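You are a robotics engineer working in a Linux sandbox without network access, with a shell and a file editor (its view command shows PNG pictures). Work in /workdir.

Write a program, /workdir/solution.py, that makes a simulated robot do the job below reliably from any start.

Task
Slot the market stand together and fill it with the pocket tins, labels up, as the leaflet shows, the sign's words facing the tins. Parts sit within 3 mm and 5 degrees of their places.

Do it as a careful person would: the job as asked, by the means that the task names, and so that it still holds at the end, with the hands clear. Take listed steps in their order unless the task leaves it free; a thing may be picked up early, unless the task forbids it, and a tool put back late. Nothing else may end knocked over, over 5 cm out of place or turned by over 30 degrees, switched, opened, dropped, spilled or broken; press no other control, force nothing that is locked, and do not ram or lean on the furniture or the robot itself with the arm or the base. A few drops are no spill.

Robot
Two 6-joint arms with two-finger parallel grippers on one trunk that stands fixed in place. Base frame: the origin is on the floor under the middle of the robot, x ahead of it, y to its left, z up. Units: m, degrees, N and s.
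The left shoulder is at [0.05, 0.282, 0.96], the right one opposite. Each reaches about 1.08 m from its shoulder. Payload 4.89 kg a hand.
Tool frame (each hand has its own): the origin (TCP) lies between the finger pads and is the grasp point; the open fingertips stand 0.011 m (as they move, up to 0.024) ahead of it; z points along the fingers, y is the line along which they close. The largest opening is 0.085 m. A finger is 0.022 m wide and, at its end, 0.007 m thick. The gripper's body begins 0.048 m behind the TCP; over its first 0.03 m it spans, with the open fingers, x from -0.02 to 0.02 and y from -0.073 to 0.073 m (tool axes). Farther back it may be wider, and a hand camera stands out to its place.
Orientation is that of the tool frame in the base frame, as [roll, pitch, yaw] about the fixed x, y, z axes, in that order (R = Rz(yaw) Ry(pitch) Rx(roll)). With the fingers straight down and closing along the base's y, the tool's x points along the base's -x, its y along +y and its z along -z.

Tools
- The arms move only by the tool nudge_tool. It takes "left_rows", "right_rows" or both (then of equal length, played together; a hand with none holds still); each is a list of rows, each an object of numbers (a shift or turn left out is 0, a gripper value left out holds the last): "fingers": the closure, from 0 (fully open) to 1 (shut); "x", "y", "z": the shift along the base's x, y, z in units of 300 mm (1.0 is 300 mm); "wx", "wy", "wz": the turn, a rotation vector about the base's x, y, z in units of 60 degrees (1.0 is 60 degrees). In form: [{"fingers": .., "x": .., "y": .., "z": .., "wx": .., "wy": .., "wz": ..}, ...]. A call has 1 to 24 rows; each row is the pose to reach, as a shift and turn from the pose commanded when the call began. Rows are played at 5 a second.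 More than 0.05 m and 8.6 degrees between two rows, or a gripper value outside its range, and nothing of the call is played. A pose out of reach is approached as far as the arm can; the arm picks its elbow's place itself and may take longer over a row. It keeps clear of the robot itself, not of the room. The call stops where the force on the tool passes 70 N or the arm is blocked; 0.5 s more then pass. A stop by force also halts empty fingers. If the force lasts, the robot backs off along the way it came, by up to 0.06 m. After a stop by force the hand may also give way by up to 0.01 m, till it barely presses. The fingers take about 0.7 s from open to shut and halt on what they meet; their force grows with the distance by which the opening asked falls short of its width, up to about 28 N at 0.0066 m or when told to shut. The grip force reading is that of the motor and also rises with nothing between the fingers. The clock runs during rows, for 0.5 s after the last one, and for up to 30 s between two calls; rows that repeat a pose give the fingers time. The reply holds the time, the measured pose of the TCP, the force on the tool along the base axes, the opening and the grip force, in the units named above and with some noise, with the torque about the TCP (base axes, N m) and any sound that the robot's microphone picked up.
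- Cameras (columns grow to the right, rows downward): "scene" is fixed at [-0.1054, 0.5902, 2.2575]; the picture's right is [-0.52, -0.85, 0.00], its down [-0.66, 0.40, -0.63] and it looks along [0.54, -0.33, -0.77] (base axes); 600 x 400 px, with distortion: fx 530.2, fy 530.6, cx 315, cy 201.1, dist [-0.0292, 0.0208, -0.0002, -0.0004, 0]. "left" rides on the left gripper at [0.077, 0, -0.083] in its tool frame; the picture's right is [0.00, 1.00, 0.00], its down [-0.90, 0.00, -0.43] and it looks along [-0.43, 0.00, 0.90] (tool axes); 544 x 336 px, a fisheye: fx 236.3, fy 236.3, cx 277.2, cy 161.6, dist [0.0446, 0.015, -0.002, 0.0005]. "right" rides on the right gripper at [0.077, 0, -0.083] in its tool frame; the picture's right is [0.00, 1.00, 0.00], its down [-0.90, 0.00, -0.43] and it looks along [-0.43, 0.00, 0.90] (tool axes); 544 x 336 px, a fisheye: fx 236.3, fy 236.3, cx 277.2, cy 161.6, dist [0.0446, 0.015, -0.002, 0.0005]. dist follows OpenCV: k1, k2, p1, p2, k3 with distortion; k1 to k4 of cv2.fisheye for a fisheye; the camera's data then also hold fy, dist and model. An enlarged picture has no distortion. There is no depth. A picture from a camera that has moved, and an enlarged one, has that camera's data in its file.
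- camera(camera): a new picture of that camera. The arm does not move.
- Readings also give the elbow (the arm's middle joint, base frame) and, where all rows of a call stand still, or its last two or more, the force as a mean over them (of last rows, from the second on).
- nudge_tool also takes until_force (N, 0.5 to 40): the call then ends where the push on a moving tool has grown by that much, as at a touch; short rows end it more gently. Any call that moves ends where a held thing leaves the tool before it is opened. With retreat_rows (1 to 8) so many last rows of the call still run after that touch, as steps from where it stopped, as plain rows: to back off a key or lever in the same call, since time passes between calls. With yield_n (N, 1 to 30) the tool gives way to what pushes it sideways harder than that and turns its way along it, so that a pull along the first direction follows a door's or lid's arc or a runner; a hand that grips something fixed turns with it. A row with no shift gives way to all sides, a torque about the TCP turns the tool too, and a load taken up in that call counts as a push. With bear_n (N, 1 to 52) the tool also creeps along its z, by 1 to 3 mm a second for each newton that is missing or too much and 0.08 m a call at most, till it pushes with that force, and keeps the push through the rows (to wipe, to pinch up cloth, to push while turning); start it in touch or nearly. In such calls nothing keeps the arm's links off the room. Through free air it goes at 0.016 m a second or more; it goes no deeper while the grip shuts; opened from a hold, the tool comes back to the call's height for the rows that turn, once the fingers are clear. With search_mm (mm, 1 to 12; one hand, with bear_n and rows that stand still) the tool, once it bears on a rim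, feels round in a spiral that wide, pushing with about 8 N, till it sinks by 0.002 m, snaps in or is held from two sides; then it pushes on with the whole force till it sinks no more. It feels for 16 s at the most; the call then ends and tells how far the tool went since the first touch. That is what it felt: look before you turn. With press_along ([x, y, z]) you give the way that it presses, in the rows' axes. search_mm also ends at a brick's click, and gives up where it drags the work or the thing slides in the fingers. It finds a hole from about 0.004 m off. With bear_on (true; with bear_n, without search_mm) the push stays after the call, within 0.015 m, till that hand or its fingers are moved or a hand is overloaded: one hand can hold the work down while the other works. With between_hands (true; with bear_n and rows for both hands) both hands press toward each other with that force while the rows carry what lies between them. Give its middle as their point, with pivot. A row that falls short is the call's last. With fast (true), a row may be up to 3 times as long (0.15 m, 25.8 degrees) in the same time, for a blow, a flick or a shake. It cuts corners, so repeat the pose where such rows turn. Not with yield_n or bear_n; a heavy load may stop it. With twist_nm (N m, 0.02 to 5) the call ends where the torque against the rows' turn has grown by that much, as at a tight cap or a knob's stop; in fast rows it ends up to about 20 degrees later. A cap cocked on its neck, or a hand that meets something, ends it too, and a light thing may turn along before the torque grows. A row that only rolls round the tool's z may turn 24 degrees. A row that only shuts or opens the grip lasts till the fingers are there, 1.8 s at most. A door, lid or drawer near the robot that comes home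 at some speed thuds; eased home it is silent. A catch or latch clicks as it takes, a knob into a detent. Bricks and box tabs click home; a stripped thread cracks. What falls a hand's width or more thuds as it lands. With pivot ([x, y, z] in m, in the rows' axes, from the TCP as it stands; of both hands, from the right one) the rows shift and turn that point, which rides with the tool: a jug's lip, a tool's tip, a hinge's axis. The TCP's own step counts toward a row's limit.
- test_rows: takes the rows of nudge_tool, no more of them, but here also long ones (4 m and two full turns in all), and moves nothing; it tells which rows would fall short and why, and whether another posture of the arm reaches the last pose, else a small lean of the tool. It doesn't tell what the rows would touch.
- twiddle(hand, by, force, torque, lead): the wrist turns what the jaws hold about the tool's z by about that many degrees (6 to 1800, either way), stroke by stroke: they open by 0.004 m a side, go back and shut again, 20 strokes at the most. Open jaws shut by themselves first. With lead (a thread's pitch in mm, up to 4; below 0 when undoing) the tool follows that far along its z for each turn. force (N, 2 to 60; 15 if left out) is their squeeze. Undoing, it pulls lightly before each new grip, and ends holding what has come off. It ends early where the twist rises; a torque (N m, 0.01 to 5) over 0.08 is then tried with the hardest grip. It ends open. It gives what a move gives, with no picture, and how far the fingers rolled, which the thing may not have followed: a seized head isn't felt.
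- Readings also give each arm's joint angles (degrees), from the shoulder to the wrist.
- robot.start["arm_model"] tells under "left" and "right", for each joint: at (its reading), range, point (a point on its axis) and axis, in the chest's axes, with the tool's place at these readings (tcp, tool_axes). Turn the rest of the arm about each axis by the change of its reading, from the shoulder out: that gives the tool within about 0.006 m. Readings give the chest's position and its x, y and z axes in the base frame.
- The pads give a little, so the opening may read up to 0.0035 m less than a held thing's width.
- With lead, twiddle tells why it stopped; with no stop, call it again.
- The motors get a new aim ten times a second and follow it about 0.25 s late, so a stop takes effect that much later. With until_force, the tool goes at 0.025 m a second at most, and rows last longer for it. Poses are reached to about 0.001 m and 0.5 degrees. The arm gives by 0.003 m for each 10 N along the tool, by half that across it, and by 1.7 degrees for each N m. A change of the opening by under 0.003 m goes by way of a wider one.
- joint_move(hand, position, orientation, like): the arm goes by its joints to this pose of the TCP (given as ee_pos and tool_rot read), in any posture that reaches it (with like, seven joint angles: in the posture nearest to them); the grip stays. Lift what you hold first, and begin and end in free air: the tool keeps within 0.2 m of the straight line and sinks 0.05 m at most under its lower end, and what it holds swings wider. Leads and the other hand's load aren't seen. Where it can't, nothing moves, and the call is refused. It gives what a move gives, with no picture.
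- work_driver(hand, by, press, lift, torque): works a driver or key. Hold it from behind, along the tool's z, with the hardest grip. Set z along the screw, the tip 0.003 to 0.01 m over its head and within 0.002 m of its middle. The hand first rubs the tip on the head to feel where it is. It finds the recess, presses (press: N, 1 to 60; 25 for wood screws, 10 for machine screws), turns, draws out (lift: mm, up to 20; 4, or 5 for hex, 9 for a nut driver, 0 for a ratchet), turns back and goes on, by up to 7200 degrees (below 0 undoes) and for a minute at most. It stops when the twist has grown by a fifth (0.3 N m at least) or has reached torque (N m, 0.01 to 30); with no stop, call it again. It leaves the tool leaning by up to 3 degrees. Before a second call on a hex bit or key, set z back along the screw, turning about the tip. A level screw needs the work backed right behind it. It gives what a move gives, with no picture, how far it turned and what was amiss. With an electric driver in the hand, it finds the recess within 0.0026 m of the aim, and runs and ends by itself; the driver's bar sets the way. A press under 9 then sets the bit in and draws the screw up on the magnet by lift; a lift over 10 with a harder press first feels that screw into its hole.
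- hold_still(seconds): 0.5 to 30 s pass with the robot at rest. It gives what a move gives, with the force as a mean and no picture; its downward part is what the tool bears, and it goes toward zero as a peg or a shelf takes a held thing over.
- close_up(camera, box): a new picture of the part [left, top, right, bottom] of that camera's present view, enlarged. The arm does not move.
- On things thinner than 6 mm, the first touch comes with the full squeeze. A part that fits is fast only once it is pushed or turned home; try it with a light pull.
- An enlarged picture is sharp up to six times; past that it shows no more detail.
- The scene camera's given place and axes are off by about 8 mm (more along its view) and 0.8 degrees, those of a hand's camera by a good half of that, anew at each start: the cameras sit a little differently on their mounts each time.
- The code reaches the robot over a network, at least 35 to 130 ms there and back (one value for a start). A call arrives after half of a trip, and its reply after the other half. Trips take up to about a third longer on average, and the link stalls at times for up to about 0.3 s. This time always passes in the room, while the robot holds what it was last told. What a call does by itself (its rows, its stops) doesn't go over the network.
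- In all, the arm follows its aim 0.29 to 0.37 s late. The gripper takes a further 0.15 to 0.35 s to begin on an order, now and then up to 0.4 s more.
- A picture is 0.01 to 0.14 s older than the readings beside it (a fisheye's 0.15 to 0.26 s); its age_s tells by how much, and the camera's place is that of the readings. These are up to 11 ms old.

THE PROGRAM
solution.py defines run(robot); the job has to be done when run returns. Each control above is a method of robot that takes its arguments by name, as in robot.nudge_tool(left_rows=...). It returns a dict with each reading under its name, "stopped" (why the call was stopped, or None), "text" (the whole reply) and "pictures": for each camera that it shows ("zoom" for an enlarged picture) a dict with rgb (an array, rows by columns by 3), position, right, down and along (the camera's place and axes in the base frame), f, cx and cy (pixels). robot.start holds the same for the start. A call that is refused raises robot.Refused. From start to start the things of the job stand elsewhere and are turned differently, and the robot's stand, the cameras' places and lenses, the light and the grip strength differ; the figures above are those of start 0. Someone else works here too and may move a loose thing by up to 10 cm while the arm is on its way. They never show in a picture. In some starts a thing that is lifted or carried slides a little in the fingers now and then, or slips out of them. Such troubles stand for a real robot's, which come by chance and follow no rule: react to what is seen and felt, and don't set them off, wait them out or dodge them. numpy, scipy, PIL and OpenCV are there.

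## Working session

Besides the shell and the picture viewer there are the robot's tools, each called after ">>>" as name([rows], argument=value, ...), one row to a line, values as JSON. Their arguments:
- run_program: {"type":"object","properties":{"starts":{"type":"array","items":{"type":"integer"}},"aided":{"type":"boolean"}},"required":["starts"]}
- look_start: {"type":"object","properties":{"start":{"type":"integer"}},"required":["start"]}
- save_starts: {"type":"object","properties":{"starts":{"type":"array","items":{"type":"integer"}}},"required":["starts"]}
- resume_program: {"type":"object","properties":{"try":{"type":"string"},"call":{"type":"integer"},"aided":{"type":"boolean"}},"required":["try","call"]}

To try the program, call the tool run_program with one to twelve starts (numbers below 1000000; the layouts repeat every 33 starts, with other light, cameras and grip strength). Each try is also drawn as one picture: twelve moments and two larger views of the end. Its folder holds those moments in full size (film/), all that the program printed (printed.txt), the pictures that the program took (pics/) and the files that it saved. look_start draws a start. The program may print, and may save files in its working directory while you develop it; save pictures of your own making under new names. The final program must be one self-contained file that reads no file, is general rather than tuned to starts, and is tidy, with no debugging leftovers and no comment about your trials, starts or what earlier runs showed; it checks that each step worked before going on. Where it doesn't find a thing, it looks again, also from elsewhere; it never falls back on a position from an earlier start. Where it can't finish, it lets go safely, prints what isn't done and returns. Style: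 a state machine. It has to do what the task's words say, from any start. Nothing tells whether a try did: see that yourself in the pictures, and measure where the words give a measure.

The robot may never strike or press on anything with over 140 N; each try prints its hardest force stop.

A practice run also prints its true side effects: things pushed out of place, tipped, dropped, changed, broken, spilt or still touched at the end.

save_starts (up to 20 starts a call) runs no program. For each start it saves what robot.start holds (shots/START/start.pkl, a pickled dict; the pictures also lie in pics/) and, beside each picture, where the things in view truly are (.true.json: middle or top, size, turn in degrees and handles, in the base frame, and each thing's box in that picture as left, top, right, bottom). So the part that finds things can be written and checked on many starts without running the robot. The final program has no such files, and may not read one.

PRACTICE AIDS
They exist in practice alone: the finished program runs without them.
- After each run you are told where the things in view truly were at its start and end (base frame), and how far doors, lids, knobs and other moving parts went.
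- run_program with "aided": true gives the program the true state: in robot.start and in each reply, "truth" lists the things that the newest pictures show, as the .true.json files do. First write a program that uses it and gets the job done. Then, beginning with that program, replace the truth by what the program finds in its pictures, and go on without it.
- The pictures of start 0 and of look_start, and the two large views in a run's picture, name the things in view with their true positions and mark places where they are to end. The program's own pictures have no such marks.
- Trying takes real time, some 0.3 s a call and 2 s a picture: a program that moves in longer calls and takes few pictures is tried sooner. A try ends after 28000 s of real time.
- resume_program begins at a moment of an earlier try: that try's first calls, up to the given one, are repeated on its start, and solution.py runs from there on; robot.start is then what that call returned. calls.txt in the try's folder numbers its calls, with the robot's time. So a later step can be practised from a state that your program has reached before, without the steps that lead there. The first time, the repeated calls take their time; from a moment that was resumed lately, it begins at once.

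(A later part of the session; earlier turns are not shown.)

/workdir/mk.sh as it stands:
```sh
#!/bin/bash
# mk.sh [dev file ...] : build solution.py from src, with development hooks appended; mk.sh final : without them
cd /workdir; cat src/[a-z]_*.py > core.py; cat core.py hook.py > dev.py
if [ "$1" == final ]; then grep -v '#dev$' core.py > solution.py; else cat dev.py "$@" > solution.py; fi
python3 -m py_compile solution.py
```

>>> run_program(starts=[1061,2417,3904,5288,7773,12046,20931,48210,77345,130577,402118,918263])

```text
start 1061: the program ran to its end; ended at 671 s after 305 calls; force stops 0; side effects: none; picture: runs/041_start1061/film.png
truly, at the start (base frame, m): stand plinth middle [0.662, 0.523, 0.751], turned -45.0 degrees; stepped side middle [0.923, 0.261, 0.825], turned -45.0 degrees; stepped side middle [0.96, 0.224, 0.825], turned -45.0 degrees; tin shelf middle [0.369, 0.785, 0.762], turned 44.0 degrees; calendula pocket tin middle [0.836, 0.342, 0.758], turned -45.0 degrees; calendula pocket tin middle [0.822, 0.243, 0.758], turned -8.0 degrees; calendula pocket tin middle [0.601, 0.336, 0.749], turned 86.0 degrees; tin shelf middle [0.423, 0.729, 0.762], turned 44.0 degrees; comfrey pocket tin middle [0.704, 0.217, 0.749], turned 100.0 degrees; comfrey pocket tin middle [0.795, 0.167, 0.754], turned 131.0 degrees; comfrey pocket tin middle [0.682, 0.294, 0.756], turned 161.0 degrees; tin shelf middle [0.478, 0.673, 0.762], turned 44.0 degrees; lavender pocket tin middle [0.794, 0.384, 0.758], turned 155.0 degrees; lavender pocket tin middle [0.78, 0.285, 0.758], turned -168.0 degrees; lavender pocket tin middle [0.935, 0.356, 0.758], turned -131.0 degrees; green sign middle [0.527, 0.623, 0.78], turned 44.0 degrees
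truly, at the end (base frame, m): stand plinth middle [0.662, 0.523, 0.751], turned -45.0 degrees; stepped side middle [0.597, 0.598, 0.824], turned -45.0 degrees; stepped side middle [0.736, 0.459, 0.824], turned -45.0 degrees; tin shelf middle [0.616, 0.478, 0.787], turned -45.0 degrees; calendula pocket tin middle [0.659, 0.436, 0.797], turned -30.0 degrees; calendula pocket tin middle [0.616, 0.478, 0.797], turned 22.0 degrees; calendula pocket tin middle [0.574, 0.52, 0.797], turned 115.0 degrees; tin shelf middle [0.657, 0.519, 0.817], turned -45.0 degrees; comfrey pocket tin middle [0.614, 0.561, 0.827], turned 131.0 degrees; comfrey pocket tin middle [0.699, 0.477, 0.827], turned 160.0 degrees; comfrey pocket tin middle [0.656, 0.519, 0.827], turned 177.0 degrees; tin shelf middle [0.698, 0.561, 0.847], turned -45.0 degrees; lavender pocket tin middle [0.698, 0.561, 0.857], turned -160.0 degrees; lavender pocket tin middle [0.656, 0.604, 0.857], turned -108.0 degrees; lavender pocket tin middle [0.74, 0.519, 0.857], turned -116.0 degrees; green sign middle [0.729, 0.589, 0.899], turned -45.0 degrees
The stand is assembled and filled.

start 2417: the program ran to its end; ended at 716 s after 313 calls; force stops 0; side effects: none; picture: runs/041_start2417/film.png
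truly, at the start (base frame, m): stand plinth middle [0.888, -0.048, 0.751], turned -90.0 degrees; stepped side middle [0.887, -0.418, 0.825], turned -90.0 degrees; stepped side middle [0.887, -0.47, 0.825], turned -90.0 degrees; tin shelf middle [0.878, 0.361, 0.762], turned -4.0 degrees; calendula pocket tin middle [0.883, -0.3, 0.758], turned -90.0 degrees; calendula pocket tin middle [0.69, -0.331, 0.749], turned -94.0 degrees; calendula pocket tin middle [0.706, -0.168, 0.749], turned 157.0 degrees; tin shelf middle [0.872, 0.283, 0.762], turned -4.0 degrees; comfrey pocket tin middle [0.806, -0.2, 0.756], turned 83.0 degrees; comfrey pocket tin middle [0.883, -0.36, 0.758], turned 47.0 degrees; comfrey pocket tin middle [0.694, 0.007, 0.749], turned -100.0 degrees; tin shelf middle [0.867, 0.206, 0.762], turned -4.0 degrees; lavender pocket tin middle [0.869, -0.238, 0.758], turned -83.0 degrees; lavender pocket tin middle [0.736, -0.259, 0.755], turned -120.0 degrees; lavender pocket tin middle [0.803, -0.341, 0.758], turned -55.0 degrees; green sign middle [0.861, 0.136, 0.78], turned -4.0 degrees
truly, at the end (base frame, m): stand plinth middle [0.888, -0.048, 0.751], turned -90.0 degrees; stepped side middle [0.895, 0.05, 0.824], turned -90.0 degrees; stepped side middle [0.895, -0.146, 0.824], turned -90.0 degrees; tin shelf middle [0.824, -0.048, 0.787], turned -90.0 degrees; calendula pocket tin middle [0.823, -0.108, 0.797], turned -75.0 degrees; calendula pocket tin middle [0.824, -0.047, 0.797], turned -80.0 degrees; calendula pocket tin middle [0.824, 0.013, 0.797], turned 172.0 degrees; tin shelf middle [0.882, -0.048, 0.817], turned -90.0 degrees; comfrey pocket tin middle [0.882, -0.108, 0.827], turned 23.0 degrees; comfrey pocket tin middle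 [0.883, -0.048, 0.827], turned 62.0 degrees; comfrey pocket tin middle [0.883, 0.012, 0.827], turned -100.0 degrees; tin shelf middle [0.94, -0.048, 0.847], turned 90.0 degrees; lavender pocket tin middle [0.94, -0.108, 0.857], turned -83.0 degrees; lavender pocket tin middle [0.94, 0.012, 0.857], turned -106.0 degrees; lavender pocket tin middle [0.941, -0.048, 0.857], turned -25.0 degrees; green sign middle [0.982, -0.049, 0.899], turned -90.0 degrees
The stand is assembled and filled.

start 3904: the program ran to its end; ended at 1772 s after 425 calls; force stops 0; side effects: none; picture: runs/041_start3904/film.png
truly, at the start (base frame, m): stand plinth middle [0.888, -0.048, 0.751], turned -90.0 degrees; stepped side middle [0.887, -0.418, 0.825], turned -90.0 degrees; stepped side middle [0.887, -0.47, 0.825], turned -90.0 degrees; tin shelf middle [0.867, 0.35, 0.762], turned 4.0 degrees; calendula pocket tin middle [0.883, -0.3, 0.758], turned -90.0 degrees; calendula pocket tin middle [0.718, 0.007, 0.749], turned 169.0 degrees; calendula pocket tin middle [0.731, -0.235, 0.754], turned 94.0 degrees; tin shelf middle [0.873, 0.272, 0.762], turned 4.0 degrees; comfrey pocket tin middle [0.724, -0.164, 0.749], turned 120.0 degrees; comfrey pocket tin middle [0.822, -0.341, 0.758], turned -96.0 degrees; comfrey pocket tin middle [0.963, -0.3, 0.758], turned 84.0 degrees; tin shelf middle [0.878, 0.194, 0.762], turned 4.0 degrees; lavender pocket tin middle [0.71, -0.3, 0.749], turned -111.0 degrees; lavender pocket tin middle [0.827, -0.213, 0.758], turned -23.0 degrees; lavender pocket tin middle [0.963, -0.36, 0.758], turned -176.0 degrees; green sign middle [0.884, 0.125, 0.78], turned 4.0 degrees
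truly, at the end (base frame, m): stand plinth middle [0.888, -0.048, 0.751], turned -90.0 degrees; stepped side middle [0.895, 0.05, 0.824], turned -90.0 degrees; stepped side middle [0.895, -0.146, 0.824], turned -90.0 degrees; tin shelf middle [0.824, -0.048, 0.787], turned -90.0 degrees; calendula pocket tin middle [0.883, -0.3, 0.758], turned -90.0 degrees; calendula pocket tin middle [0.718, 0.007, 0.749], turned 169.0 degrees; calendula pocket tin middle [0.731, -0.235, 0.754], turned 94.0 degrees; tin shelf middle [0.882, -0.048, 0.817], turned -90.0 degrees; comfrey pocket tin middle [0.724, -0.164, 0.749], turned 120.0 degrees; comfrey pocket tin middle [0.822, -0.341, 0.758], turned -96.0 degrees; comfrey pocket tin middle [0.963, -0.3, 0.758], turned 84.0 degrees; tin shelf middle [0.867, 0.142, 0.774], turned 4.0 degrees; lavender pocket tin middle [0.71, -0.3, 0.749], turned -111.0 degrees; lavender pocket tin middle [0.827, -0.213, 0.758], turned -23.0 degrees; lavender pocket tin middle [0.963, -0.36, 0.758], turned -176.0 degrees; green sign middle [0.884, 0.122, 0.78], turned 4.0 degrees
Not done: top shelf, calendula tin 1, calendula tin 2, calendula tin 3, comfrey tin 1, comfrey tin 2, comfrey tin 3, lavender tin 1, lavender tin 2, lavender tin 3, sign

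start 5288: the program ran to its end; ended at 740 s after 339 calls; force stops 0; side effects: none; picture: runs/041_start5288/film.png
truly, at the start (base frame, m): stand plinth middle [0.888, -0.048, 0.751], turned -90.0 degrees; stepped side middle [0.887, -0.418, 0.825], turned -90.0 degrees; stepped side middle [0.887, -0.47, 0.825], turned -90.0 degrees; tin shelf middle [0.878, 0.361, 0.762], turned -4.0 degrees; calendula pocket tin middle [0.883, -0.3, 0.758], turned -90.0 degrees; calendula pocket tin middle [0.69, -0.331, 0.749], turned -94.0 degrees; calendula pocket tin middle [0.706, -0.168, 0.749], turned 157.0 degrees; tin shelf middle [0.872, 0.283, 0.762], turned -4.0 degrees; comfrey pocket tin middle [0.806, -0.2, 0.756], turned 83.0 degrees; comfrey pocket tin middle [0.883, -0.36, 0.758], turned 47.0 degrees; comfrey pocket tin middle [0.694, 0.007, 0.749], turned -100.0 degrees; tin shelf middle [0.867, 0.206, 0.762], turned -4.0 degrees; lavender pocket tin middle [0.869, -0.238, 0.758], turned -83.0 degrees; lavender pocket tin middle [0.736, -0.259, 0.755], turned -120.0 degrees; lavender pocket tin middle [0.803, -0.341, 0.758], turned -55.0 degrees; green sign middle [0.861, 0.136, 0.78], turned -4.0 degrees
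truly, at the end (base frame, m): stand plinth middle [0.888, -0.048, 0.751], turned -90.0 degrees; stepped side middle [0.895, 0.05, 0.824], turned -90.0 degrees; stepped side middle [0.895, -0.146, 0.824], turned -90.0 degrees; tin shelf middle [0.824, -0.048, 0.787], turned -90.0 degrees; calendula pocket tin middle [0.823, -0.108, 0.797], turned -120.0 degrees; calendula pocket tin middle [0.823, -0.047, 0.797], turned -83.0 degrees; calendula pocket tin middle [0.825, 0.013, 0.797], turned 172.0 degrees; tin shelf middle [0.883, -0.048, 0.817], turned -90.0 degrees; comfrey pocket tin middle [0.882, -0.109, 0.827], turned 23.0 degrees; comfrey pocket tin middle [0.883, -0.049, 0.827], turned 77.0 degrees; comfrey pocket tin middle [0.882, 0.012, 0.827], turned -100.0 degrees; tin shelf middle [0.941, -0.048, 0.847], turned 90.0 degrees; lavender pocket tin middle [0.941, -0.109, 0.857], turned -83.0 degrees; lavender pocket tin middle [0.941, 0.012, 0.857], turned -116.0 degrees; lavender pocket tin middle [0.941, -0.048, 0.857], turned -25.0 degrees; green sign middle [0.983, -0.049, 0.899], turned -90.0 degrees
The stand is assembled and filled.

start 7773: the program ran to its end; ended at 699 s after 326 calls; force stops 0; side effects: none; picture: runs/041_start7773/film.png
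truly, at the start (base frame, m): stand plinth middle [0.838, 0.002, 0.751], turned -90.0 degrees; stepped side middle [0.837, -0.368, 0.825], turned -90.0 degrees; stepped side middle [0.837, -0.42, 0.825], turned -90.0 degrees; tin shelf middle [0.833, 0.411, 0.762], turned -7.0 degrees; calendula pocket tin middle [0.833, -0.25, 0.758], turned -90.0 degrees; calendula pocket tin middle [0.662, -0.288, 0.749], turned -156.0 degrees; calendula pocket tin middle [0.913, -0.19, 0.758], turned -16.0 degrees; tin shelf middle [0.824, 0.333, 0.762], turned -7.0 degrees; comfrey pocket tin middle [0.664, 0.104, 0.749], turned -67.0 degrees; comfrey pocket tin middle [0.655, -0.385, 0.749], turned 97.0 degrees; comfrey pocket tin middle [0.659, -0.143, 0.749], turned 67.0 degrees; tin shelf middle [0.814, 0.256, 0.762], turned -7.0 degrees; lavender pocket tin middle [0.782, -0.174, 0.758], turned -18.0 degrees; lavender pocket tin middle [0.76, -0.294, 0.758], turned 160.0 degrees; lavender pocket tin middle [0.913, -0.31, 0.758], turned -176.0 degrees; green sign middle [0.806, 0.186, 0.78], turned -7.0 degrees
truly, at the end (base frame, m): stand plinth middle [0.838, 0.002, 0.751], turned -90.0 degrees; stepped side middle [0.845, 0.1, 0.824], turned -90.0 degrees; stepped side middle [0.845, -0.096, 0.824], turned -90.0 degrees; tin shelf middle [0.773, 0.002, 0.787], turned -90.0 degrees; calendula pocket tin middle [0.773, 0.002, 0.797], turned -75.0 degrees; calendula pocket tin middle [0.773, 0.062, 0.797], turned -141.0 degrees; calendula pocket tin middle [0.772, -0.058, 0.797], turned -31.0 degrees; tin shelf middle [0.831, 0.001, 0.817], turned -90.0 degrees; comfrey pocket tin middle [0.831, -0.059, 0.827], turned -67.0 degrees; comfrey pocket tin middle [0.831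, 0.061, 0.827], turned 127.0 degrees; comfrey pocket tin middle [0.832, 0.002, 0.827], turned 67.0 degrees; tin shelf middle [0.889, 0.002, 0.847], turned -90.0 degrees; lavender pocket tin middle [0.889, 0.001, 0.857], turned -3.0 degrees; lavender pocket tin middle [0.89, 0.061, 0.857], turned 175.0 degrees; lavender pocket tin middle [0.888, -0.059, 0.857], turned -176.0 degrees; green sign middle [0.932, 0.001, 0.899], turned -90.0 degrees
The stand is assembled and filled.

start 12046: the program ran to its end; ended at 691 s after 320 calls; force stops 0; side effects: none; picture: runs/041_start12046/film.png
truly, at the start (base frame, m): stand plinth middle [0.838, 0.002, 0.751], turned -90.0 degrees; stepped side middle [0.837, -0.368, 0.825], turned -90.0 degrees; stepped side middle [0.837, -0.42, 0.825], turned -90.0 degrees; tin shelf middle [0.815, 0.405, 0.762], turned 5.0 degrees; calendula pocket tin middle [1.01, -0.337, 0.749], turned 90.0 degrees; calendula pocket tin middle [0.753, -0.31, 0.758], turned -53.0 degrees; calendula pocket tin middle [0.913, -0.19, 0.758], turned -16.0 degrees; tin shelf middle [0.822, 0.327, 0.762], turned 5.0 degrees; comfrey pocket tin middle [0.683, -0.383, 0.754], turned 65.0 degrees; comfrey pocket tin middle [0.665, -0.313, 0.749], turned 136.0 degrees; comfrey pocket tin middle [0.685, -0.195, 0.755], turned 91.0 degrees; tin shelf middle [0.829, 0.249, 0.762], turned 5.0 degrees; lavender pocket tin middle [0.833, -0.19, 0.758], turned 110.0 degrees; lavender pocket tin middle [0.753, -0.25, 0.758], turned 147.0 degrees; lavender pocket tin middle [0.913, -0.31, 0.758], turned -176.0 degrees; green sign middle [0.835, 0.18, 0.78], turned 5.0 degrees
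truly, at the end (base frame, m): stand plinth middle [0.838, 0.002, 0.751], turned -90.0 degrees; stepped side middle [0.846, 0.1, 0.824], turned -90.0 degrees; stepped side middle [0.846, -0.096, 0.824], turned -90.0 degrees; tin shelf middle [0.775, 0.003, 0.787], turned -90.0 degrees; calendula pocket tin middle [0.774, -0.057, 0.797], turned 120.0 degrees; calendula pocket tin middle [0.775, 0.063, 0.797], turned -68.0 degrees; calendula pocket tin middle [0.775, 0.003, 0.797], turned -31.0 degrees; tin shelf middle [0.833, 0.002, 0.817], turned -90.0 degrees; comfrey pocket tin middle [0.833, 0.062, 0.827], turned 93.0 degrees; comfrey pocket tin middle [0.832, -0.058, 0.827], turned 151.0 degrees; comfrey pocket tin middle [0.833, 0.002, 0.827], turned 108.0 degrees; tin shelf middle [0.891, 0.002, 0.847], turned -90.0 degrees; lavender pocket tin middle [0.891, 0.002, 0.857], turned 126.0 degrees; lavender pocket tin middle [0.892, 0.062, 0.857], turned 162.0 degrees; lavender pocket tin middle [0.891, -0.059, 0.857], turned 173.0 degrees; green sign middle [0.933, 0.001, 0.899], turned -90.0 degrees
The stand is assembled and filled.

start 20931: the program ran to its end; ended at 783 s after 368 calls; force stops 0; side effects: none; picture: runs/041_start20931/film.png
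truly, at the start (base frame, m): stand plinth middle [0.838, 0.002, 0.751], turned -90.0 degrees; stepped side middle [0.837, -0.368, 0.825], turned -90.0 degrees; stepped side middle [0.837, -0.42, 0.825], turned -90.0 degrees; tin shelf middle [0.804, 0.41, 0.762], turned 8.0 degrees; calendula pocket tin middle [0.65, -0.004, 0.749], turned -72.0 degrees; calendula pocket tin middle [0.689, -0.355, 0.756], turned 166.0 degrees; calendula pocket tin middle [0.913, -0.19, 0.758], turned -16.0 degrees; tin shelf middle [0.815, 0.333, 0.762], turned 8.0 degrees; comfrey pocket tin middle [0.651, -0.274, 0.749], turned -98.0 degrees; comfrey pocket tin middle [0.716, -0.16, 0.758], turned 105.0 degrees; comfrey pocket tin middle [0.913, -0.25, 0.758], turned 84.0 degrees; tin shelf middle [0.825, 0.256, 0.762], turned 8.0 degrees; lavender pocket tin middle [0.784, -0.173, 0.758], turned -108.0 degrees; lavender pocket tin middle [0.753, -0.25, 0.758], turned 147.0 degrees; lavender pocket tin middle [0.913, -0.31, 0.758], turned -176.0 degrees; green sign middle [0.835, 0.186, 0.78], turned 8.0 degrees
truly, at the end (base frame, m): stand plinth middle [0.838, 0.002, 0.751], turned -90.0 degrees; stepped side middle [0.845, 0.1, 0.824], turned -90.0 degrees; stepped side middle [0.845, -0.096, 0.824], turned -90.0 degrees; tin shelf middle [0.775, 0.002, 0.787], turned -90.0 degrees; calendula pocket tin middle [0.774, 0.061, 0.797], turned -72.0 degrees; calendula pocket tin middle [0.776, 0.002, 0.797], turned -163.0 degrees; calendula pocket tin middle [0.775, -0.059, 0.797], turned -31.0 degrees; tin shelf middle [0.832, 0.001, 0.817], turned -90.0 degrees; comfrey pocket tin middle [0.832, 0.06, 0.827], turned -85.0 degrees; comfrey pocket tin middle [0.832,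 0.0, 0.827], turned 97.0 degrees; comfrey pocket tin middle [0.831, -0.059, 0.827], turned 69.0 degrees; tin shelf middle [0.89, 0.002, 0.847], turned -90.0 degrees; lavender pocket tin middle [0.89, 0.001, 0.857], turned -93.0 degrees; lavender pocket tin middle [0.889, 0.061, 0.857], turned 159.0 degrees; lavender pocket tin middle [0.89, -0.059, 0.857], turned 169.0 degrees; green sign middle [0.932, 0.001, 0.899], turned -90.0 degrees
The stand is assembled and filled.

start 48210: the program ran to its end; ended at 669 s after 322 calls; force stops 0; side effects: none; picture: runs/041_start48210/film.png
truly, at the start (base frame, m): stand plinth middle [0.665, -0.52, 0.751], turned -135.0 degrees; stepped side middle [0.402, -0.781, 0.825], turned -135.0 degrees; stepped side middle [0.366, -0.818, 0.825], turned -135.0 degrees; tin shelf middle [0.936, -0.224, 0.762], turned -46.0 degrees; calendula pocket tin middle [0.483, -0.695, 0.758], turned -135.0 degrees; calendula pocket tin middle [0.374, -0.684, 0.758], turned -165.0 degrees; calendula pocket tin middle [0.582, -0.709, 0.758], turned -61.0 degrees; tin shelf middle [0.88, -0.278, 0.762], turned -46.0 degrees; comfrey pocket tin middle [0.469, -0.596, 0.758], turned -35.0 degrees; comfrey pocket tin middle [0.384, -0.535, 0.749], turned -157.0 degrees; comfrey pocket tin middle [0.54, -0.752, 0.758], turned 39.0 degrees; tin shelf middle [0.824, -0.332, 0.762], turned -46.0 degrees; lavender pocket tin middle [0.481, -0.469, 0.749], turned -30.0 degrees; lavender pocket tin middle [0.426, -0.639, 0.758], turned 102.0 degrees; lavender pocket tin middle [0.497, -0.794, 0.758], turned 139.0 degrees; green sign middle [0.773, -0.381, 0.78], turned -46.0 degrees
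truly, at the end (base frame, m): stand plinth middle [0.665, -0.52, 0.751], turned -135.0 degrees; stepped side middle [0.738, -0.456, 0.824], turned -135.0 degrees; stepped side middle [0.6, -0.594, 0.824], turned -135.0 degrees; tin shelf middle [0.619, -0.475, 0.787], turned 45.0 degrees; calendula pocket tin middle [0.661, -0.433, 0.797], turned -120.0 degrees; calendula pocket tin middle [0.577, -0.517, 0.797], turned -119.0 degrees; calendula pocket tin middle [0.62, -0.476, 0.797], turned -76.0 degrees; tin shelf middle [0.66, -0.516, 0.817], turned 45.0 degrees; comfrey pocket tin middle [0.703, -0.474, 0.827], turned -50.0 degrees; comfrey pocket tin middle [0.616, -0.558, 0.827], turned -23.0 degrees; comfrey pocket tin middle [0.659, -0.516, 0.827], turned 24.0 degrees; tin shelf middle [0.702, -0.557, 0.847], turned 45.0 degrees; lavender pocket tin middle [0.659, -0.6, 0.857], turned -74.0 degrees; lavender pocket tin middle [0.743, -0.515, 0.857], turned 118.0 degrees; lavender pocket tin middle [0.703, -0.557, 0.857], turned 170.0 degrees; green sign middle [0.732, -0.586, 0.899], turned -135.0 degrees
The stand is assembled and filled.

start 77345: the program ran to its end; ended at 700 s after 317 calls; force stops 0; side effects: none; picture: runs/041_start77345/film.png
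truly, at the start (base frame, m): stand plinth middle [0.838, 0.002, 0.751], turned -90.0 degrees; stepped side middle [0.837, -0.368, 0.825], turned -90.0 degrees; stepped side middle [0.837, -0.42, 0.825], turned -90.0 degrees; tin shelf middle [0.84, 0.394, 0.762], turned -2.0 degrees; calendula pocket tin middle [0.645, -0.28, 0.749], turned -146.0 degrees; calendula pocket tin middle [0.652, -0.355, 0.749], turned 41.0 degrees; calendula pocket tin middle [0.913, -0.19, 0.758], turned -16.0 degrees; tin shelf middle [0.837, 0.316, 0.762], turned -2.0 degrees; comfrey pocket tin middle [0.651, -0.053, 0.749], turned 39.0 degrees; comfrey pocket tin middle [0.822, -0.191, 0.758], turned 155.0 degrees; comfrey pocket tin middle [0.913, -0.25, 0.758], turned 84.0 degrees; tin shelf middle [0.834, 0.238, 0.762], turned -2.0 degrees; lavender pocket tin middle [0.663, -0.142, 0.749], turned 105.0 degrees; lavender pocket tin middle [0.765, -0.261, 0.758], turned -156.0 degrees; lavender pocket tin middle [1.013, -0.263, 0.749], turned -22.0 degrees; green sign middle [0.831, 0.168, 0.78], turned -2.0 degrees
truly, at the end (base frame, m): stand plinth middle [0.838, 0.002, 0.751], turned -90.0 degrees; stepped side middle [0.845, 0.1, 0.824], turned -90.0 degrees; stepped side middle [0.845, -0.096, 0.824], turned -90.0 degrees; tin shelf middle [0.775, 0.002, 0.787], turned -90.0 degrees; calendula pocket tin middle [0.775, 0.063, 0.797], turned -131.0 degrees; calendula pocket tin middle [0.774, 0.002, 0.797], turned 71.0 degrees; calendula pocket tin middle [0.775, -0.058, 0.797], turned -31.0 degrees; tin shelf middle [0.833, 0.002, 0.817], turned -90.0 degrees; comfrey pocket tin middle [0.833, 0.062, 0.827], turned 41.0 degrees; comfrey pocket tin middle [0.833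, 0.002, 0.827], turned 170.0 degrees; comfrey pocket tin middle [0.833, -0.058, 0.827], turned 99.0 degrees; tin shelf middle [0.891, 0.002, 0.847], turned -90.0 degrees; lavender pocket tin middle [0.891, 0.062, 0.857], turned 105.0 degrees; lavender pocket tin middle [0.891, 0.002, 0.857], turned -141.0 degrees; lavender pocket tin middle [0.891, -0.058, 0.857], turned -22.0 degrees; green sign middle [0.932, 0.001, 0.899], turned -90.0 degrees
The stand is assembled and filled.

start 130577: the program ran to its end; ended at 707 s after 319 calls; force stops 0; side effects: none; picture: runs/041_start130577/film.png
truly, at the start (base frame, m): stand plinth middle [0.838, 0.002, 0.751], turned -90.0 degrees; stepped side middle [0.837, -0.368, 0.825], turned -90.0 degrees; stepped side middle [0.837, -0.42, 0.825], turned -90.0 degrees; tin shelf middle [0.803, 0.411, 0.762], turned 8.0 degrees; calendula pocket tin middle [0.815, -0.197, 0.758], turned -136.0 degrees; calendula pocket tin middle [0.663, -0.332, 0.749], turned -164.0 degrees; calendula pocket tin middle [0.913, -0.19, 0.758], turned -16.0 degrees; tin shelf middle [0.813, 0.334, 0.762], turned 8.0 degrees; comfrey pocket tin middle [0.659, -0.001, 0.749], turned -66.0 degrees; comfrey pocket tin middle [0.833, -0.31, 0.758], turned 47.0 degrees; comfrey pocket tin middle [0.913, -0.25, 0.758], turned 84.0 degrees; tin shelf middle [0.824, 0.257, 0.762], turned 8.0 degrees; lavender pocket tin middle [0.666, -0.133, 0.749], turned 153.0 degrees; lavender pocket tin middle [0.75, -0.322, 0.758], turned -122.0 degrees; lavender pocket tin middle [1.012, -0.32, 0.749], turned 47.0 degrees; green sign middle [0.833, 0.187, 0.78], turned 8.0 degrees
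truly, at the end (base frame, m): stand plinth middle [0.838, 0.002, 0.751], turned -90.0 degrees; stepped side middle [0.846, 0.1, 0.824], turned -90.0 degrees; stepped side middle [0.845, -0.096, 0.824], turned -90.0 degrees; tin shelf middle [0.775, 0.002, 0.787], turned -90.0 degrees; calendula pocket tin middle [0.775, 0.002, 0.797], turned -121.0 degrees; calendula pocket tin middle [0.774, 0.062, 0.797], turned -149.0 degrees; calendula pocket tin middle [0.774, -0.058, 0.797], turned -33.0 degrees; tin shelf middle [0.832, 0.002, 0.817], turned -90.0 degrees; comfrey pocket tin middle [0.833, 0.062, 0.827], turned -66.0 degrees; comfrey pocket tin middle [0.832, 0.002, 0.827], turned 62.0 degrees; comfrey pocket tin middle [0.832, -0.058, 0.827], turned 93.0 degrees; tin shelf middle [0.891, 0.002, 0.847], turned -90.0 degrees; lavender pocket tin middle [0.891, 0.063, 0.857], turned 153.0 degrees; lavender pocket tin middle [0.891, 0.002, 0.857], turned -77.0 degrees; lavender pocket tin middle [0.891, -0.057, 0.857], turned 62.0 degrees; green sign middle [0.933, 0.001, 0.899], turned -90.0 degrees
The stand is assembled and filled.

start 402118: the program ran to its end; ended at 706 s after 323 calls; force stops 0; side effects: none; picture: runs/041_start402118/film.png
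truly, at the start (base frame, m): stand plinth middle [0.838, 0.002, 0.751], turned -90.0 degrees; stepped side middle [0.837, -0.368, 0.825], turned -90.0 degrees; stepped side middle [0.837, -0.42, 0.825], turned -90.0 degrees; tin shelf middle [0.804, 0.394, 0.762], turned 6.0 degrees; calendula pocket tin middle [0.772, -0.246, 0.758], turned 93.0 degrees; calendula pocket tin middle [0.714, -0.263, 0.758], turned -91.0 degrees; calendula pocket tin middle [0.913, -0.19, 0.758], turned -16.0 degrees; tin shelf middle [0.811, 0.317, 0.762], turned 6.0 degrees; comfrey pocket tin middle [0.727, -0.168, 0.758], turned -49.0 degrees; comfrey pocket tin middle [0.686, -0.368, 0.755], turned -169.0 degrees; comfrey pocket tin middle [0.652, -0.257, 0.749], turned 93.0 degrees; tin shelf middle [0.819, 0.239, 0.762], turned 6.0 degrees; lavender pocket tin middle [0.664, -0.034, 0.749], turned -27.0 degrees; lavender pocket tin middle [0.651, -0.141, 0.749], turned 60.0 degrees; lavender pocket tin middle [0.826, -0.167, 0.758], turned 160.0 degrees; green sign middle [0.826, 0.169, 0.78], turned 6.0 degrees
truly, at the end (base frame, m): stand plinth middle [0.838, 0.002, 0.751], turned -90.0 degrees; stepped side middle [0.845, 0.1, 0.824], turned -90.0 degrees; stepped side middle [0.846, -0.096, 0.824], turned -90.0 degrees; tin shelf middle [0.775, 0.002, 0.787], turned -90.0 degrees; calendula pocket tin middle [0.774, 0.003, 0.797], turned 107.0 degrees; calendula pocket tin middle [0.774, 0.062, 0.797], turned -76.0 degrees; calendula pocket tin middle [0.773, -0.058, 0.797], turned -31.0 degrees; tin shelf middle [0.832, 0.002, 0.817], turned -90.0 degrees; comfrey pocket tin middle [0.832, -0.058, 0.827], turned -49.0 degrees; comfrey pocket tin middle [0.833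, 0.001, 0.827], turned -139.0 degrees; comfrey pocket tin middle [0.832, 0.06, 0.827], turned 109.0 degrees; tin shelf middle [0.891, 0.001, 0.847], turned -90.0 degrees; lavender pocket tin middle [0.891, 0.001, 0.857], turned -27.0 degrees; lavender pocket tin middle [0.891, 0.062, 0.857], turned 60.0 degrees; lavender pocket tin middle [0.891, -0.058, 0.857], turned 100.0 degrees; green sign middle [0.932, 0.001, 0.899], turned -90.0 degrees
The stand is assembled and filled.

start 918263: the program ran to its end; ended at 697 s after 328 calls; force stops 0; side effects: none; picture: runs/041_start918263/film.png
truly, at the start (base frame, m): stand plinth middle [0.662, 0.523, 0.751], turned -45.0 degrees; stepped side middle [0.923, 0.261, 0.825], turned -45.0 degrees; stepped side middle [0.96, 0.224, 0.825], turned -45.0 degrees; tin shelf middle [0.369, 0.785, 0.762], turned 44.0 degrees; calendula pocket tin middle [0.837, 0.342, 0.758], turned -45.0 degrees; calendula pocket tin middle [0.822, 0.243, 0.758], turned -8.0 degrees; calendula pocket tin middle [0.601, 0.335, 0.749], turned 86.0 degrees; tin shelf middle [0.423, 0.729, 0.762], turned 44.0 degrees; comfrey pocket tin middle [0.704, 0.216, 0.749], turned 100.0 degrees; comfrey pocket tin middle [0.795, 0.167, 0.754], turned 131.0 degrees; comfrey pocket tin middle [0.682, 0.294, 0.756], turned 161.0 degrees; tin shelf middle [0.478, 0.673, 0.762], turned 44.0 degrees; lavender pocket tin middle [0.794, 0.384, 0.758], turned 155.0 degrees; lavender pocket tin middle [0.78, 0.285, 0.758], turned -168.0 degrees; lavender pocket tin middle [0.936, 0.356, 0.758], turned -131.0 degrees; green sign middle [0.527, 0.623, 0.78], turned 44.0 degrees
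truly, at the end (base frame, m): stand plinth middle [0.662, 0.523, 0.751], turned -45.0 degrees; stepped side middle [0.597, 0.597, 0.824], turned -45.0 degrees; stepped side middle [0.736, 0.459, 0.824], turned -45.0 degrees; tin shelf middle [0.616, 0.477, 0.787], turned -45.0 degrees; calendula pocket tin middle [0.659, 0.434, 0.797], turned -30.0 degrees; calendula pocket tin middle [0.616, 0.477, 0.797], turned 22.0 degrees; calendula pocket tin middle [0.574, 0.518, 0.797], turned 115.0 degrees; tin shelf middle [0.657, 0.518, 0.817], turned -45.0 degrees; comfrey pocket tin middle [0.613, 0.56, 0.827], turned 131.0 degrees; comfrey pocket tin middle [0.7, 0.475, 0.827], turned 160.0 degrees; comfrey pocket tin middle [0.657, 0.518, 0.827], turned -169.0 degrees; tin shelf middle [0.698, 0.56, 0.847], turned -45.0 degrees; lavender pocket tin middle [0.698, 0.56, 0.857], turned -160.0 degrees; lavender pocket tin middle [0.657, 0.602, 0.857], turned -108.0 degrees; lavender pocket tin middle [0.74, 0.519, 0.857], turned -118.0 degrees; green sign middle [0.728, 0.588, 0.899], turned -45.0 degrees
The stand is assembled and filled.
```

View /workdir/runs/041_start3904/film.png

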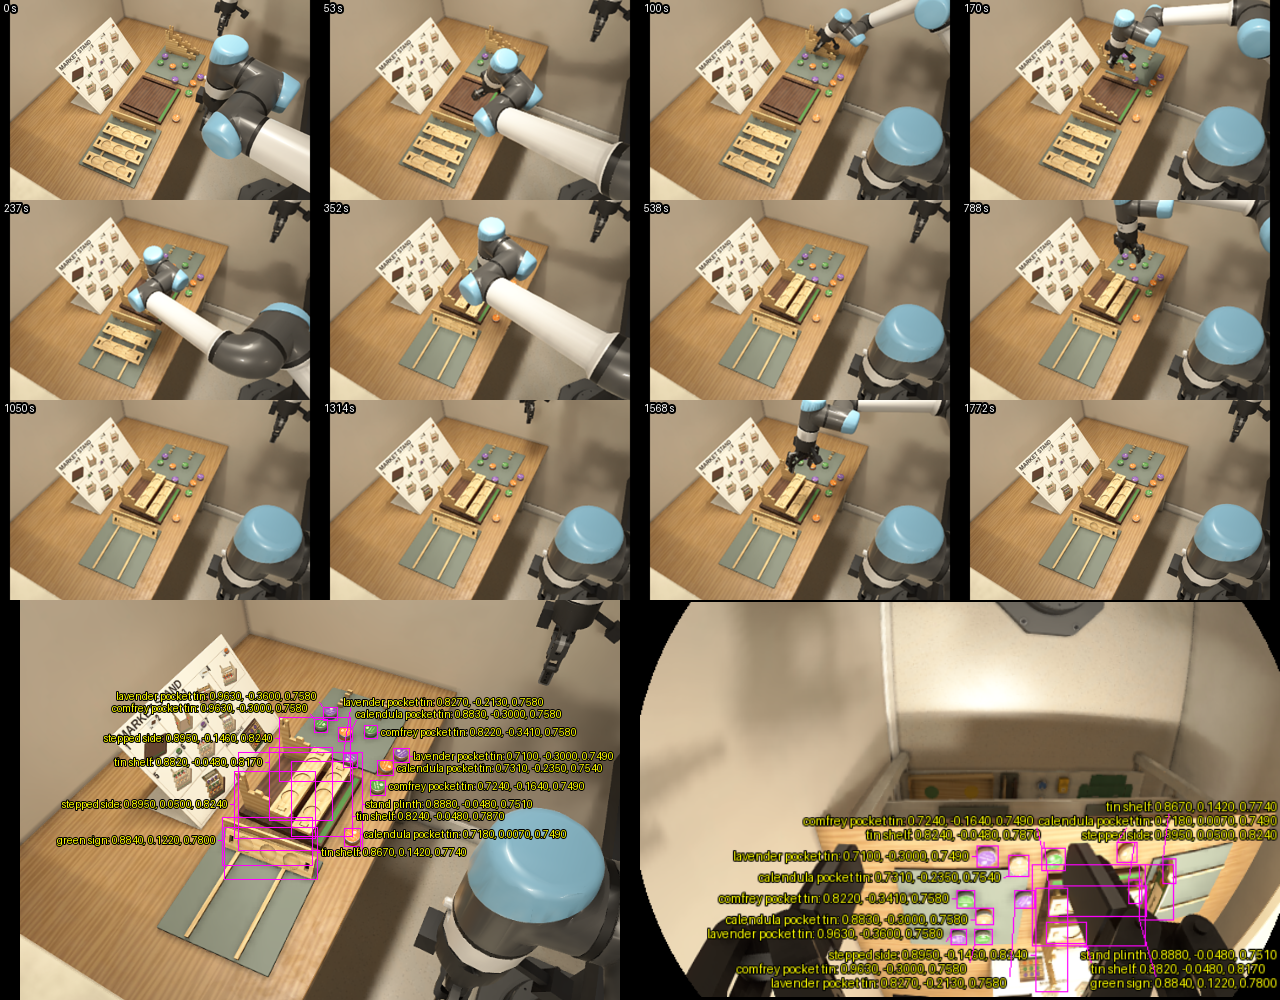

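```bash
cd /workdir && cp -r src src_041 && cp solution.py final_041.py && ./mk.sh && echo "dev build restored for diagnosis"; sed -n 105,190p runs/041_start3904/calls.txt | tr '\n' ';'
```

```text
dev build restored for diagnosis
105 247.8 s close_up;106 251.6 s nudge_tool;107 251.6 s close_up;108 255.2 s nudge_tool;109 255.3 s close_up;110 257.3 s nudge_tool;111 259.9 s nudge_tool;112 261.9 s nudge_tool;113 264.0 s nudge_tool;114 269.1 s nudge_tool;115 270.5 s nudge_tool;116 270.6 s close_up;117 272.9 s nudge_tool;118 277.7 s nudge_tool;119 279.4 s nudge_tool;120 281.4 s nudge_tool;121 281.5 s close_up;122 284.5 s nudge_tool;123 284.5 s close_up;124 289.4 s nudge_tool;125 293.8 s nudge_tool;126 293.8 s close_up;127 297.2 s nudge_tool;128 297.3 s close_up;129 299.4 s nudge_tool;130 300.7 s nudge_tool;131 303.3 s nudge_tool;132 305.7 s nudge_tool;133 307.9 s nudge_tool;134 310.5 s nudge_tool;135 312.2 s nudge_tool;136 316.2 s nudge_tool;137 319.8 s nudge_tool;138 320.1 s close_up;139 352.1 s nudge_tool;140 352.1 s close_up;141 355.8 s nudge_tool;142 359.4 s nudge_tool;143 359.4 s close_up;144 388.9 s nudge_tool;145 389.0 s close_up;146 416.5 s nudge_tool;147 416.6 s close_up;148 444.5 s nudge_tool;149 444.6 s close_up;150 461.9 s nudge_tool;151 461.9 s close_up;152 479.4 s nudge_tool;153 479.5 s close_up;154 498.6 s nudge_tool;155 498.7 s close_up;156 504.6 s nudge_tool;157 504.6 s close_up;158 510.5 s nudge_tool;159 510.6 s close_up;160 528.1 s nudge_tool;161 531.5 s nudge_tool;162 531.6 s close_up;163 538.4 s nudge_tool;164 542.0 s nudge_tool;165 542.1 s close_up;166 548.1 s nudge_tool;167 548.1 s close_up;168 552.8 s nudge_tool;169 552.9 s close_up;170 557.6 s nudge_tool;171 557.7 s close_up;172 564.3 s nudge_tool;173 564.3 s close_up;174 578.6 s nudge_tool;175 578.6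 s close_up;176 595.0 s nudge_tool;177 598.2 s nudge_tool;178 598.2 s close_up;179 603.4 s nudge_tool;180 603.5 s close_up;181 608.4 s nudge_tool;182 608.5 s close_up;183 615.0 s nudge_tool;184 618.5 s nudge_tool;185 618.5 s close_up;186 634.4 s nudge_tool;187 634.5 s close_up;188 652.1 s nudge_tool;189 652.1 s close_up;190 668.1 s nudge_tool;
```

```bash
cd /workdir; for f in exp9.py exp10.py exp11.py t_fall.py t_plan.py; do echo "## $f"; head -45 $f | cut -c1-220; done; cat ed.py; cat sm.py
```

```text
## exp9.py
# drop things in mid-carry, once for each of some places
DROPS = {}
places_on0 = places_on
def places_on(plinth):
    return [p for p in places_on0(plinth) if p.shape is not TIN or p.name.endswith('1') and p.colour != 'lavender']
Job.review = lambda self: State.FINISH
carry0, play0 = Job.carry, Arm.play
ARMED = []
def carry_(job):
    if not DROPS:
        DROPS['rng'] = rng = np.random.default_rng(int(abs(job.robot.start['left_ee_pos'][0]) * 1e6) + SEED)
        for group in WHICH: DROPS[rng.choice(group)] = True
    rng, arm, thing = DROPS['rng'], job.arm, job.thing
    if DROPS.pop(job.place.name, None):
        job.park(job.other(arm))
        if thing.shape is TIN and rng.random() < 0.8:
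            at = np.array([-0.03, np.copysign(0.22, thing.pose[1, 3]), 0.05]) * (1, 1, 1); at[1] = -0.24
            for tilt in (-95, -85, -75, -65):
                goal = next((g for h in (0.05, 0.08, 0.11) for g in (placed(hand_pose(arm.bearing(at) + s, tilt), [*at[:2], h]) for s in (90, -90, 135, -135, 180)) if arm.room(g, job.bulk(arm), job.obstacles(arm))[1] > 0
                if goal is not None and job.travel(arm, goal): break
            ARMED.append((job, 0)); arm.follow([arm.target] * 2)
        ARMED.append((job, 0.25 + 0.75 * rng.random()))
    return carry0(job)
def play_(arm, poses, opening=None, **k):
    if ARMED and ARMED[0][0].arm is arm and not k:
        job, share = ARMED.pop(); n = max(3, int(share * len(poses))); poses = ([poses[0]] * 3 + poses)[:n + 3]
        play0(arm, poses, job.thing.shape.width(job.grip) + 0.03); play0(arm, [poses[-1]] * 3, 0)
        log('DROP', job.place.name, ps(arm.pose @ inverse(job.grip)), level=0)
        return 'the held thing left the tool'
    return play0(arm, poses, opening, **k)
Job.carry, Arm.play = carry_, play_
SEED = 0
WHICH = [['left side', 'right side'], ['lowest shelf', 'middle shelf', 'top shelf'], ['calendula tin 1'], ['comfrey tin 1'], ['sign']]
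## exp10.py
# let the top shelf go close to the sign, once; no tins, no sign
places_on0 = places_on
def places_on(plinth): return [p for p in places_on0(plinth) if p.shape in (SIDE, SHELF)]
Job.review = lambda self: State.FINISH
Desk.missing = lambda self: {s for s, n in ((SIDE, 2), (SHELF, 3), (SIGN, 1), (TIN, 9)) if sum(t.shape is s for t in self.things) < n}
carry0 = Job.carry
ONCE = [1]
def carry_(job):
    if job.place.name == 'top shelf' and ONCE:
        ONCE.pop(); arm = job.arm
        sign = job.desk.loose(SIGN)[0]
        way = sign.pose[:3, 1] * np.sign((sign.pose[:3, 3] - job.origin[:3, 3]) @ sign.pose[:3, 1])
        arm.follow([shift(*(0.018 * way)) @ arm.target], length=0.01)
        arm.set_fingers(0.062); arm.follow([shift(z=0.05) @ arm.target], length=0.01); arm.set_fingers(0)
        raise Halted(arm, 'the held thing left the tool')
    return carry0(job)
Job.carry = carry_
## exp11.py

Job.survey = lambda self: State.DONE
VERBOSE = 0
def experiment(job):
    for l in LOG:
        if 'leaflet' in l[1]: print(l[1])
## t_fall.py
from off import *
import copy,sys
def cases(prefix):
    for d in sorted(glob.glob('/workdir/runs/%s*'%prefix)):
        r=Run(d.split('/')[-1]); groups=[]
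        for l in open(r.dir+'/log.txt'):
            if 'DROP' in l: groups.append([])
            elif 'DVIEW' in l: groups[-1].append(int(l.split()[-1]))
        snaps=[s for s in r.snaps if s[1]=='DROP']
        for k,(g,s) in enumerate(zip(groups,snaps)):
            yield d[-3:],k,r,g,s
ims=[]
pick=sys.argv[2:]
for n,k,r,g,s in cases(sys.argv[1]):
    if pick and '%s.%d'%(n,k) not in pick: continue
    for i in g[:3]:
        job=restore(s[2],None); D=job.desk; D.lost=[job.thing]; lost=job.thing; lost.first_pose=lost.pose
        v=r.view(i); t=time.process_time(); del LOG[:]
        D.notice_fallen(lost,v,lost.middle); ok=not D.lost
        print(n,k,i,lost.shape.name,'%.0fs'%(time.process_time()-t),re.sub(' +',' ',next((l for _,l in (LOG[::-1] if ok else LOG) if 'fallen' in l),''))[6:],[l[6:] for _,l in LOG if 'tin colours' in l][:3])
        if i==g[1]: ims.append(cv2.putText(overlay(v,[(lost.shape,D.things[-1].pose)] if ok else []).copy(),'%s.%d'%(n,k),(200,30),0,1,(255,0,0),2))
sheet(ims,4,sc=.66)
## t_plan.py
from t_dry import *
def world(n):
    f,job=setup(n); D=job.desk; P=job.arms[0].desk; B=inverse(P)
    for t in truth(n):
        nm=t['name']; c=np.array(t['centre'])
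        if 'side' in nm: T=B@shift(c[0],c[1],.749)@turn('z',t['yaw']+90); T=placed(turn('z',(heading_of(T)+90)%180-90),T[:3,3]); D.add(Thing(SIDE,T))
        elif 'shelf' in nm: D.add(Thing(SHELF,B@shift(c[0],c[1],.757)@turn('z',t['yaw'])))
        elif 'sign' in nm: T=B@shift(c[0],c[1],.749)@turn('z',t['yaw']); T=placed(turn('z',(heading_of(T)+90)%180-90),T[:3,3]); D.add(Thing(SIGN,T))
        elif nm.endswith('tin'): D.add(Thing(TIN,B@shift(c[0],c[1],c[2]-.0095),nm.split()[0]))
    D.surveyed=True
    for a in job.arms:
        a.calibrated=np.linalg.norm(a.desk[:2,3]-a.base[:2])<1.03; job.park(a)
    return f,job
if __name__=='__main__':
  brief=sys.argv[1]=='-b'
  for n in map(int,sys.argv[1+brief:]):
    f,job=world(n); D=job.desk; print('start',n,len(D.things),end=' ' if brief else '\n')
    for place in D.places:
        t=time.time()
        if job.choose() is not State.INSPECT:
            print('  ',place.name,'NONE',len(D.loose(place.shape,place.colour)),end=' ' if brief else '\n'); place.thing=Thing(place.shape,place.home()); continue
        arm,thing,grip=job.arm,job.thing,job.grip; tool=thing.pose@grip; job.park(job.other(arm))
        c0=best_pick(arm,thing,grip,job.fixed(thing))[0]
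        c,seat=best_put(arm,place,grip,job.fixed(thing)); put=seat@grip
        r=arm.route(shift(z=LIFT)@tool,seat@shift(z=place.depth+HOVER)@grip,loaded_hand(thing.shape,grip),job.fixed(thing)+job.other(arm).solids+[LOW_THINGS])
        line='  %-17s %-5s %.1f+%.1f from %s off %s head %.0f->%.0f tilt %.0f lean %.0f spare %.3f %.3f route %s %.1fs'%(place.name,arm.name,c0,c,(thing.pose[:2,3]*1e3).round(),(grip[:3,3]*1e3).round(),wrap(heading_of(to
        if not brief: print(line)
        elif not r or c0>7 or (c>7 and place.shape is not SIGN): print('\n'+line,end='')
        thing.pose=placed(turn('z',heading_of(seat)),place.home()[:3,3]); place.fill(thing)
    print()
def sub(path, old, new, count=1):
    path='/workdir/src/'+{'a':'a_geometry','b':'b_vision','c':'c_arm','d':'d_world','e':'e_plan','f':'f_job'}[path]+'.py'
    s=open(path).read(); assert old in s, (path, old[:60]); open(path,'w').write(s.replace(old,new,count))
def between(path, a, b, new):
    path='/workdir/src/'+{'a':'a_geometry','b':'b_vision','c':'c_arm','d':'d_world','e':'e_plan','f':'f_job'}[path]+'.py'
    s=open(path).read(); i=s.index(a); j=s.index(b,i); open(path,'w').write(s[:i]+new+s[j:])
# sm.py RUNPREFIX : one-line summaries and anything unusual in the logs
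import sys,glob,re
for d in sorted(glob.glob('/workdir/runs/%s*'%sys.argv[1])):
    try: L=[l[2:] for l in open(d+'/log.txt').read().split('\n') if l[:1] in '01' and l]
    except Exception as e: print(d,'no log'); continue
    st=[l.split('== ')[1] for l in L if ' == ' in l]
    pecks=[]; 
    for l in L:
        if ' carry ' in l: pecks.append(0)
        if ' peck ' in l: pecks[-1]+=1
    print(d.split('/')[-1],'pecks',''.join(str(p) if p<10 else '(%d)'%p for p in pecks),{k:st.count(k) for k in('SEARCH','RECOVER','CHOOSE','ALIGN','REVIEW') if st.count(k)!={'CHOOSE':16,'ALIGN':15,'REVIEW':1}.get(k,0)},L[-1])
    for l in L:
        odd=any(k in l for k in('HALTED','SOUND','review','cost inf'))
        m=re.search(r'in hand \[([^\]]*)\] \[([^\]]*)\]',l)
        if m and (max(abs(float(x)) for x in m[1].split())>2.5 or max(abs(float(x)) for x in m[2].split())>2.5): odd=True
        m=re.search(r'(inspect|approach) .*\] \[[^\]]*\]\W+(?:np.float64\()?([0-9.]+)',l)
        if m and m[1]=='inspect' and float(m[2])<.6: odd=True
        if 'inspect None' in l or 'inspect False' in l or (' grasp ' in l and 'None' not in l): odd=True
        if odd: print('    ',re.sub(r' +',' ',l.replace('np.float64','').replace('np.int64',''))[:170])
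```

```bash
cd /workdir && ls runs/041_start3904/pics | sed -n 100,140p | grep png | tr '\n' ' '; python3 - <<'EOF'
import glob,cv2,numpy as np
fs=sorted(glob.glob('/workdir/runs/041_start3904/pics/*_zoom.png'))
calls=[l.split() for l in open('/workdir/runs/041_start3904/calls.txt')]
cu=[int(c[0]) for c in calls if c[-1]=='close_up']
m=dict(zip(cu,fs))
ims=[cv2.imread(m[c])[::-1,::-1] for c in (138,140,143,145)]
print([i.shape for i in ims])
cv2.imwrite('/workdir/pics/m.png',np.vstack([np.hstack(ims[:2]),np.hstack(ims[2:])]))
EOF
```

```text
191_zoom.png 193_zoom.png 196_zoom.png 199_zoom.png 203_zoom.png 205_zoom.png 207_zoom.png 209_zoom.png 211_zoom.png 214_zoom.png 217_zoom.png 219_zoom.png 221_zoom.png 225_zoom.png 227_zoom.png 230_zoom.png 232_zoom.png 234_zoom.png 236_zoom.png 240_zoom.png 243_zoom.png [(544, 544, 3), (544, 544, 3), (544, 544, 3), (544, 544, 3)]
```

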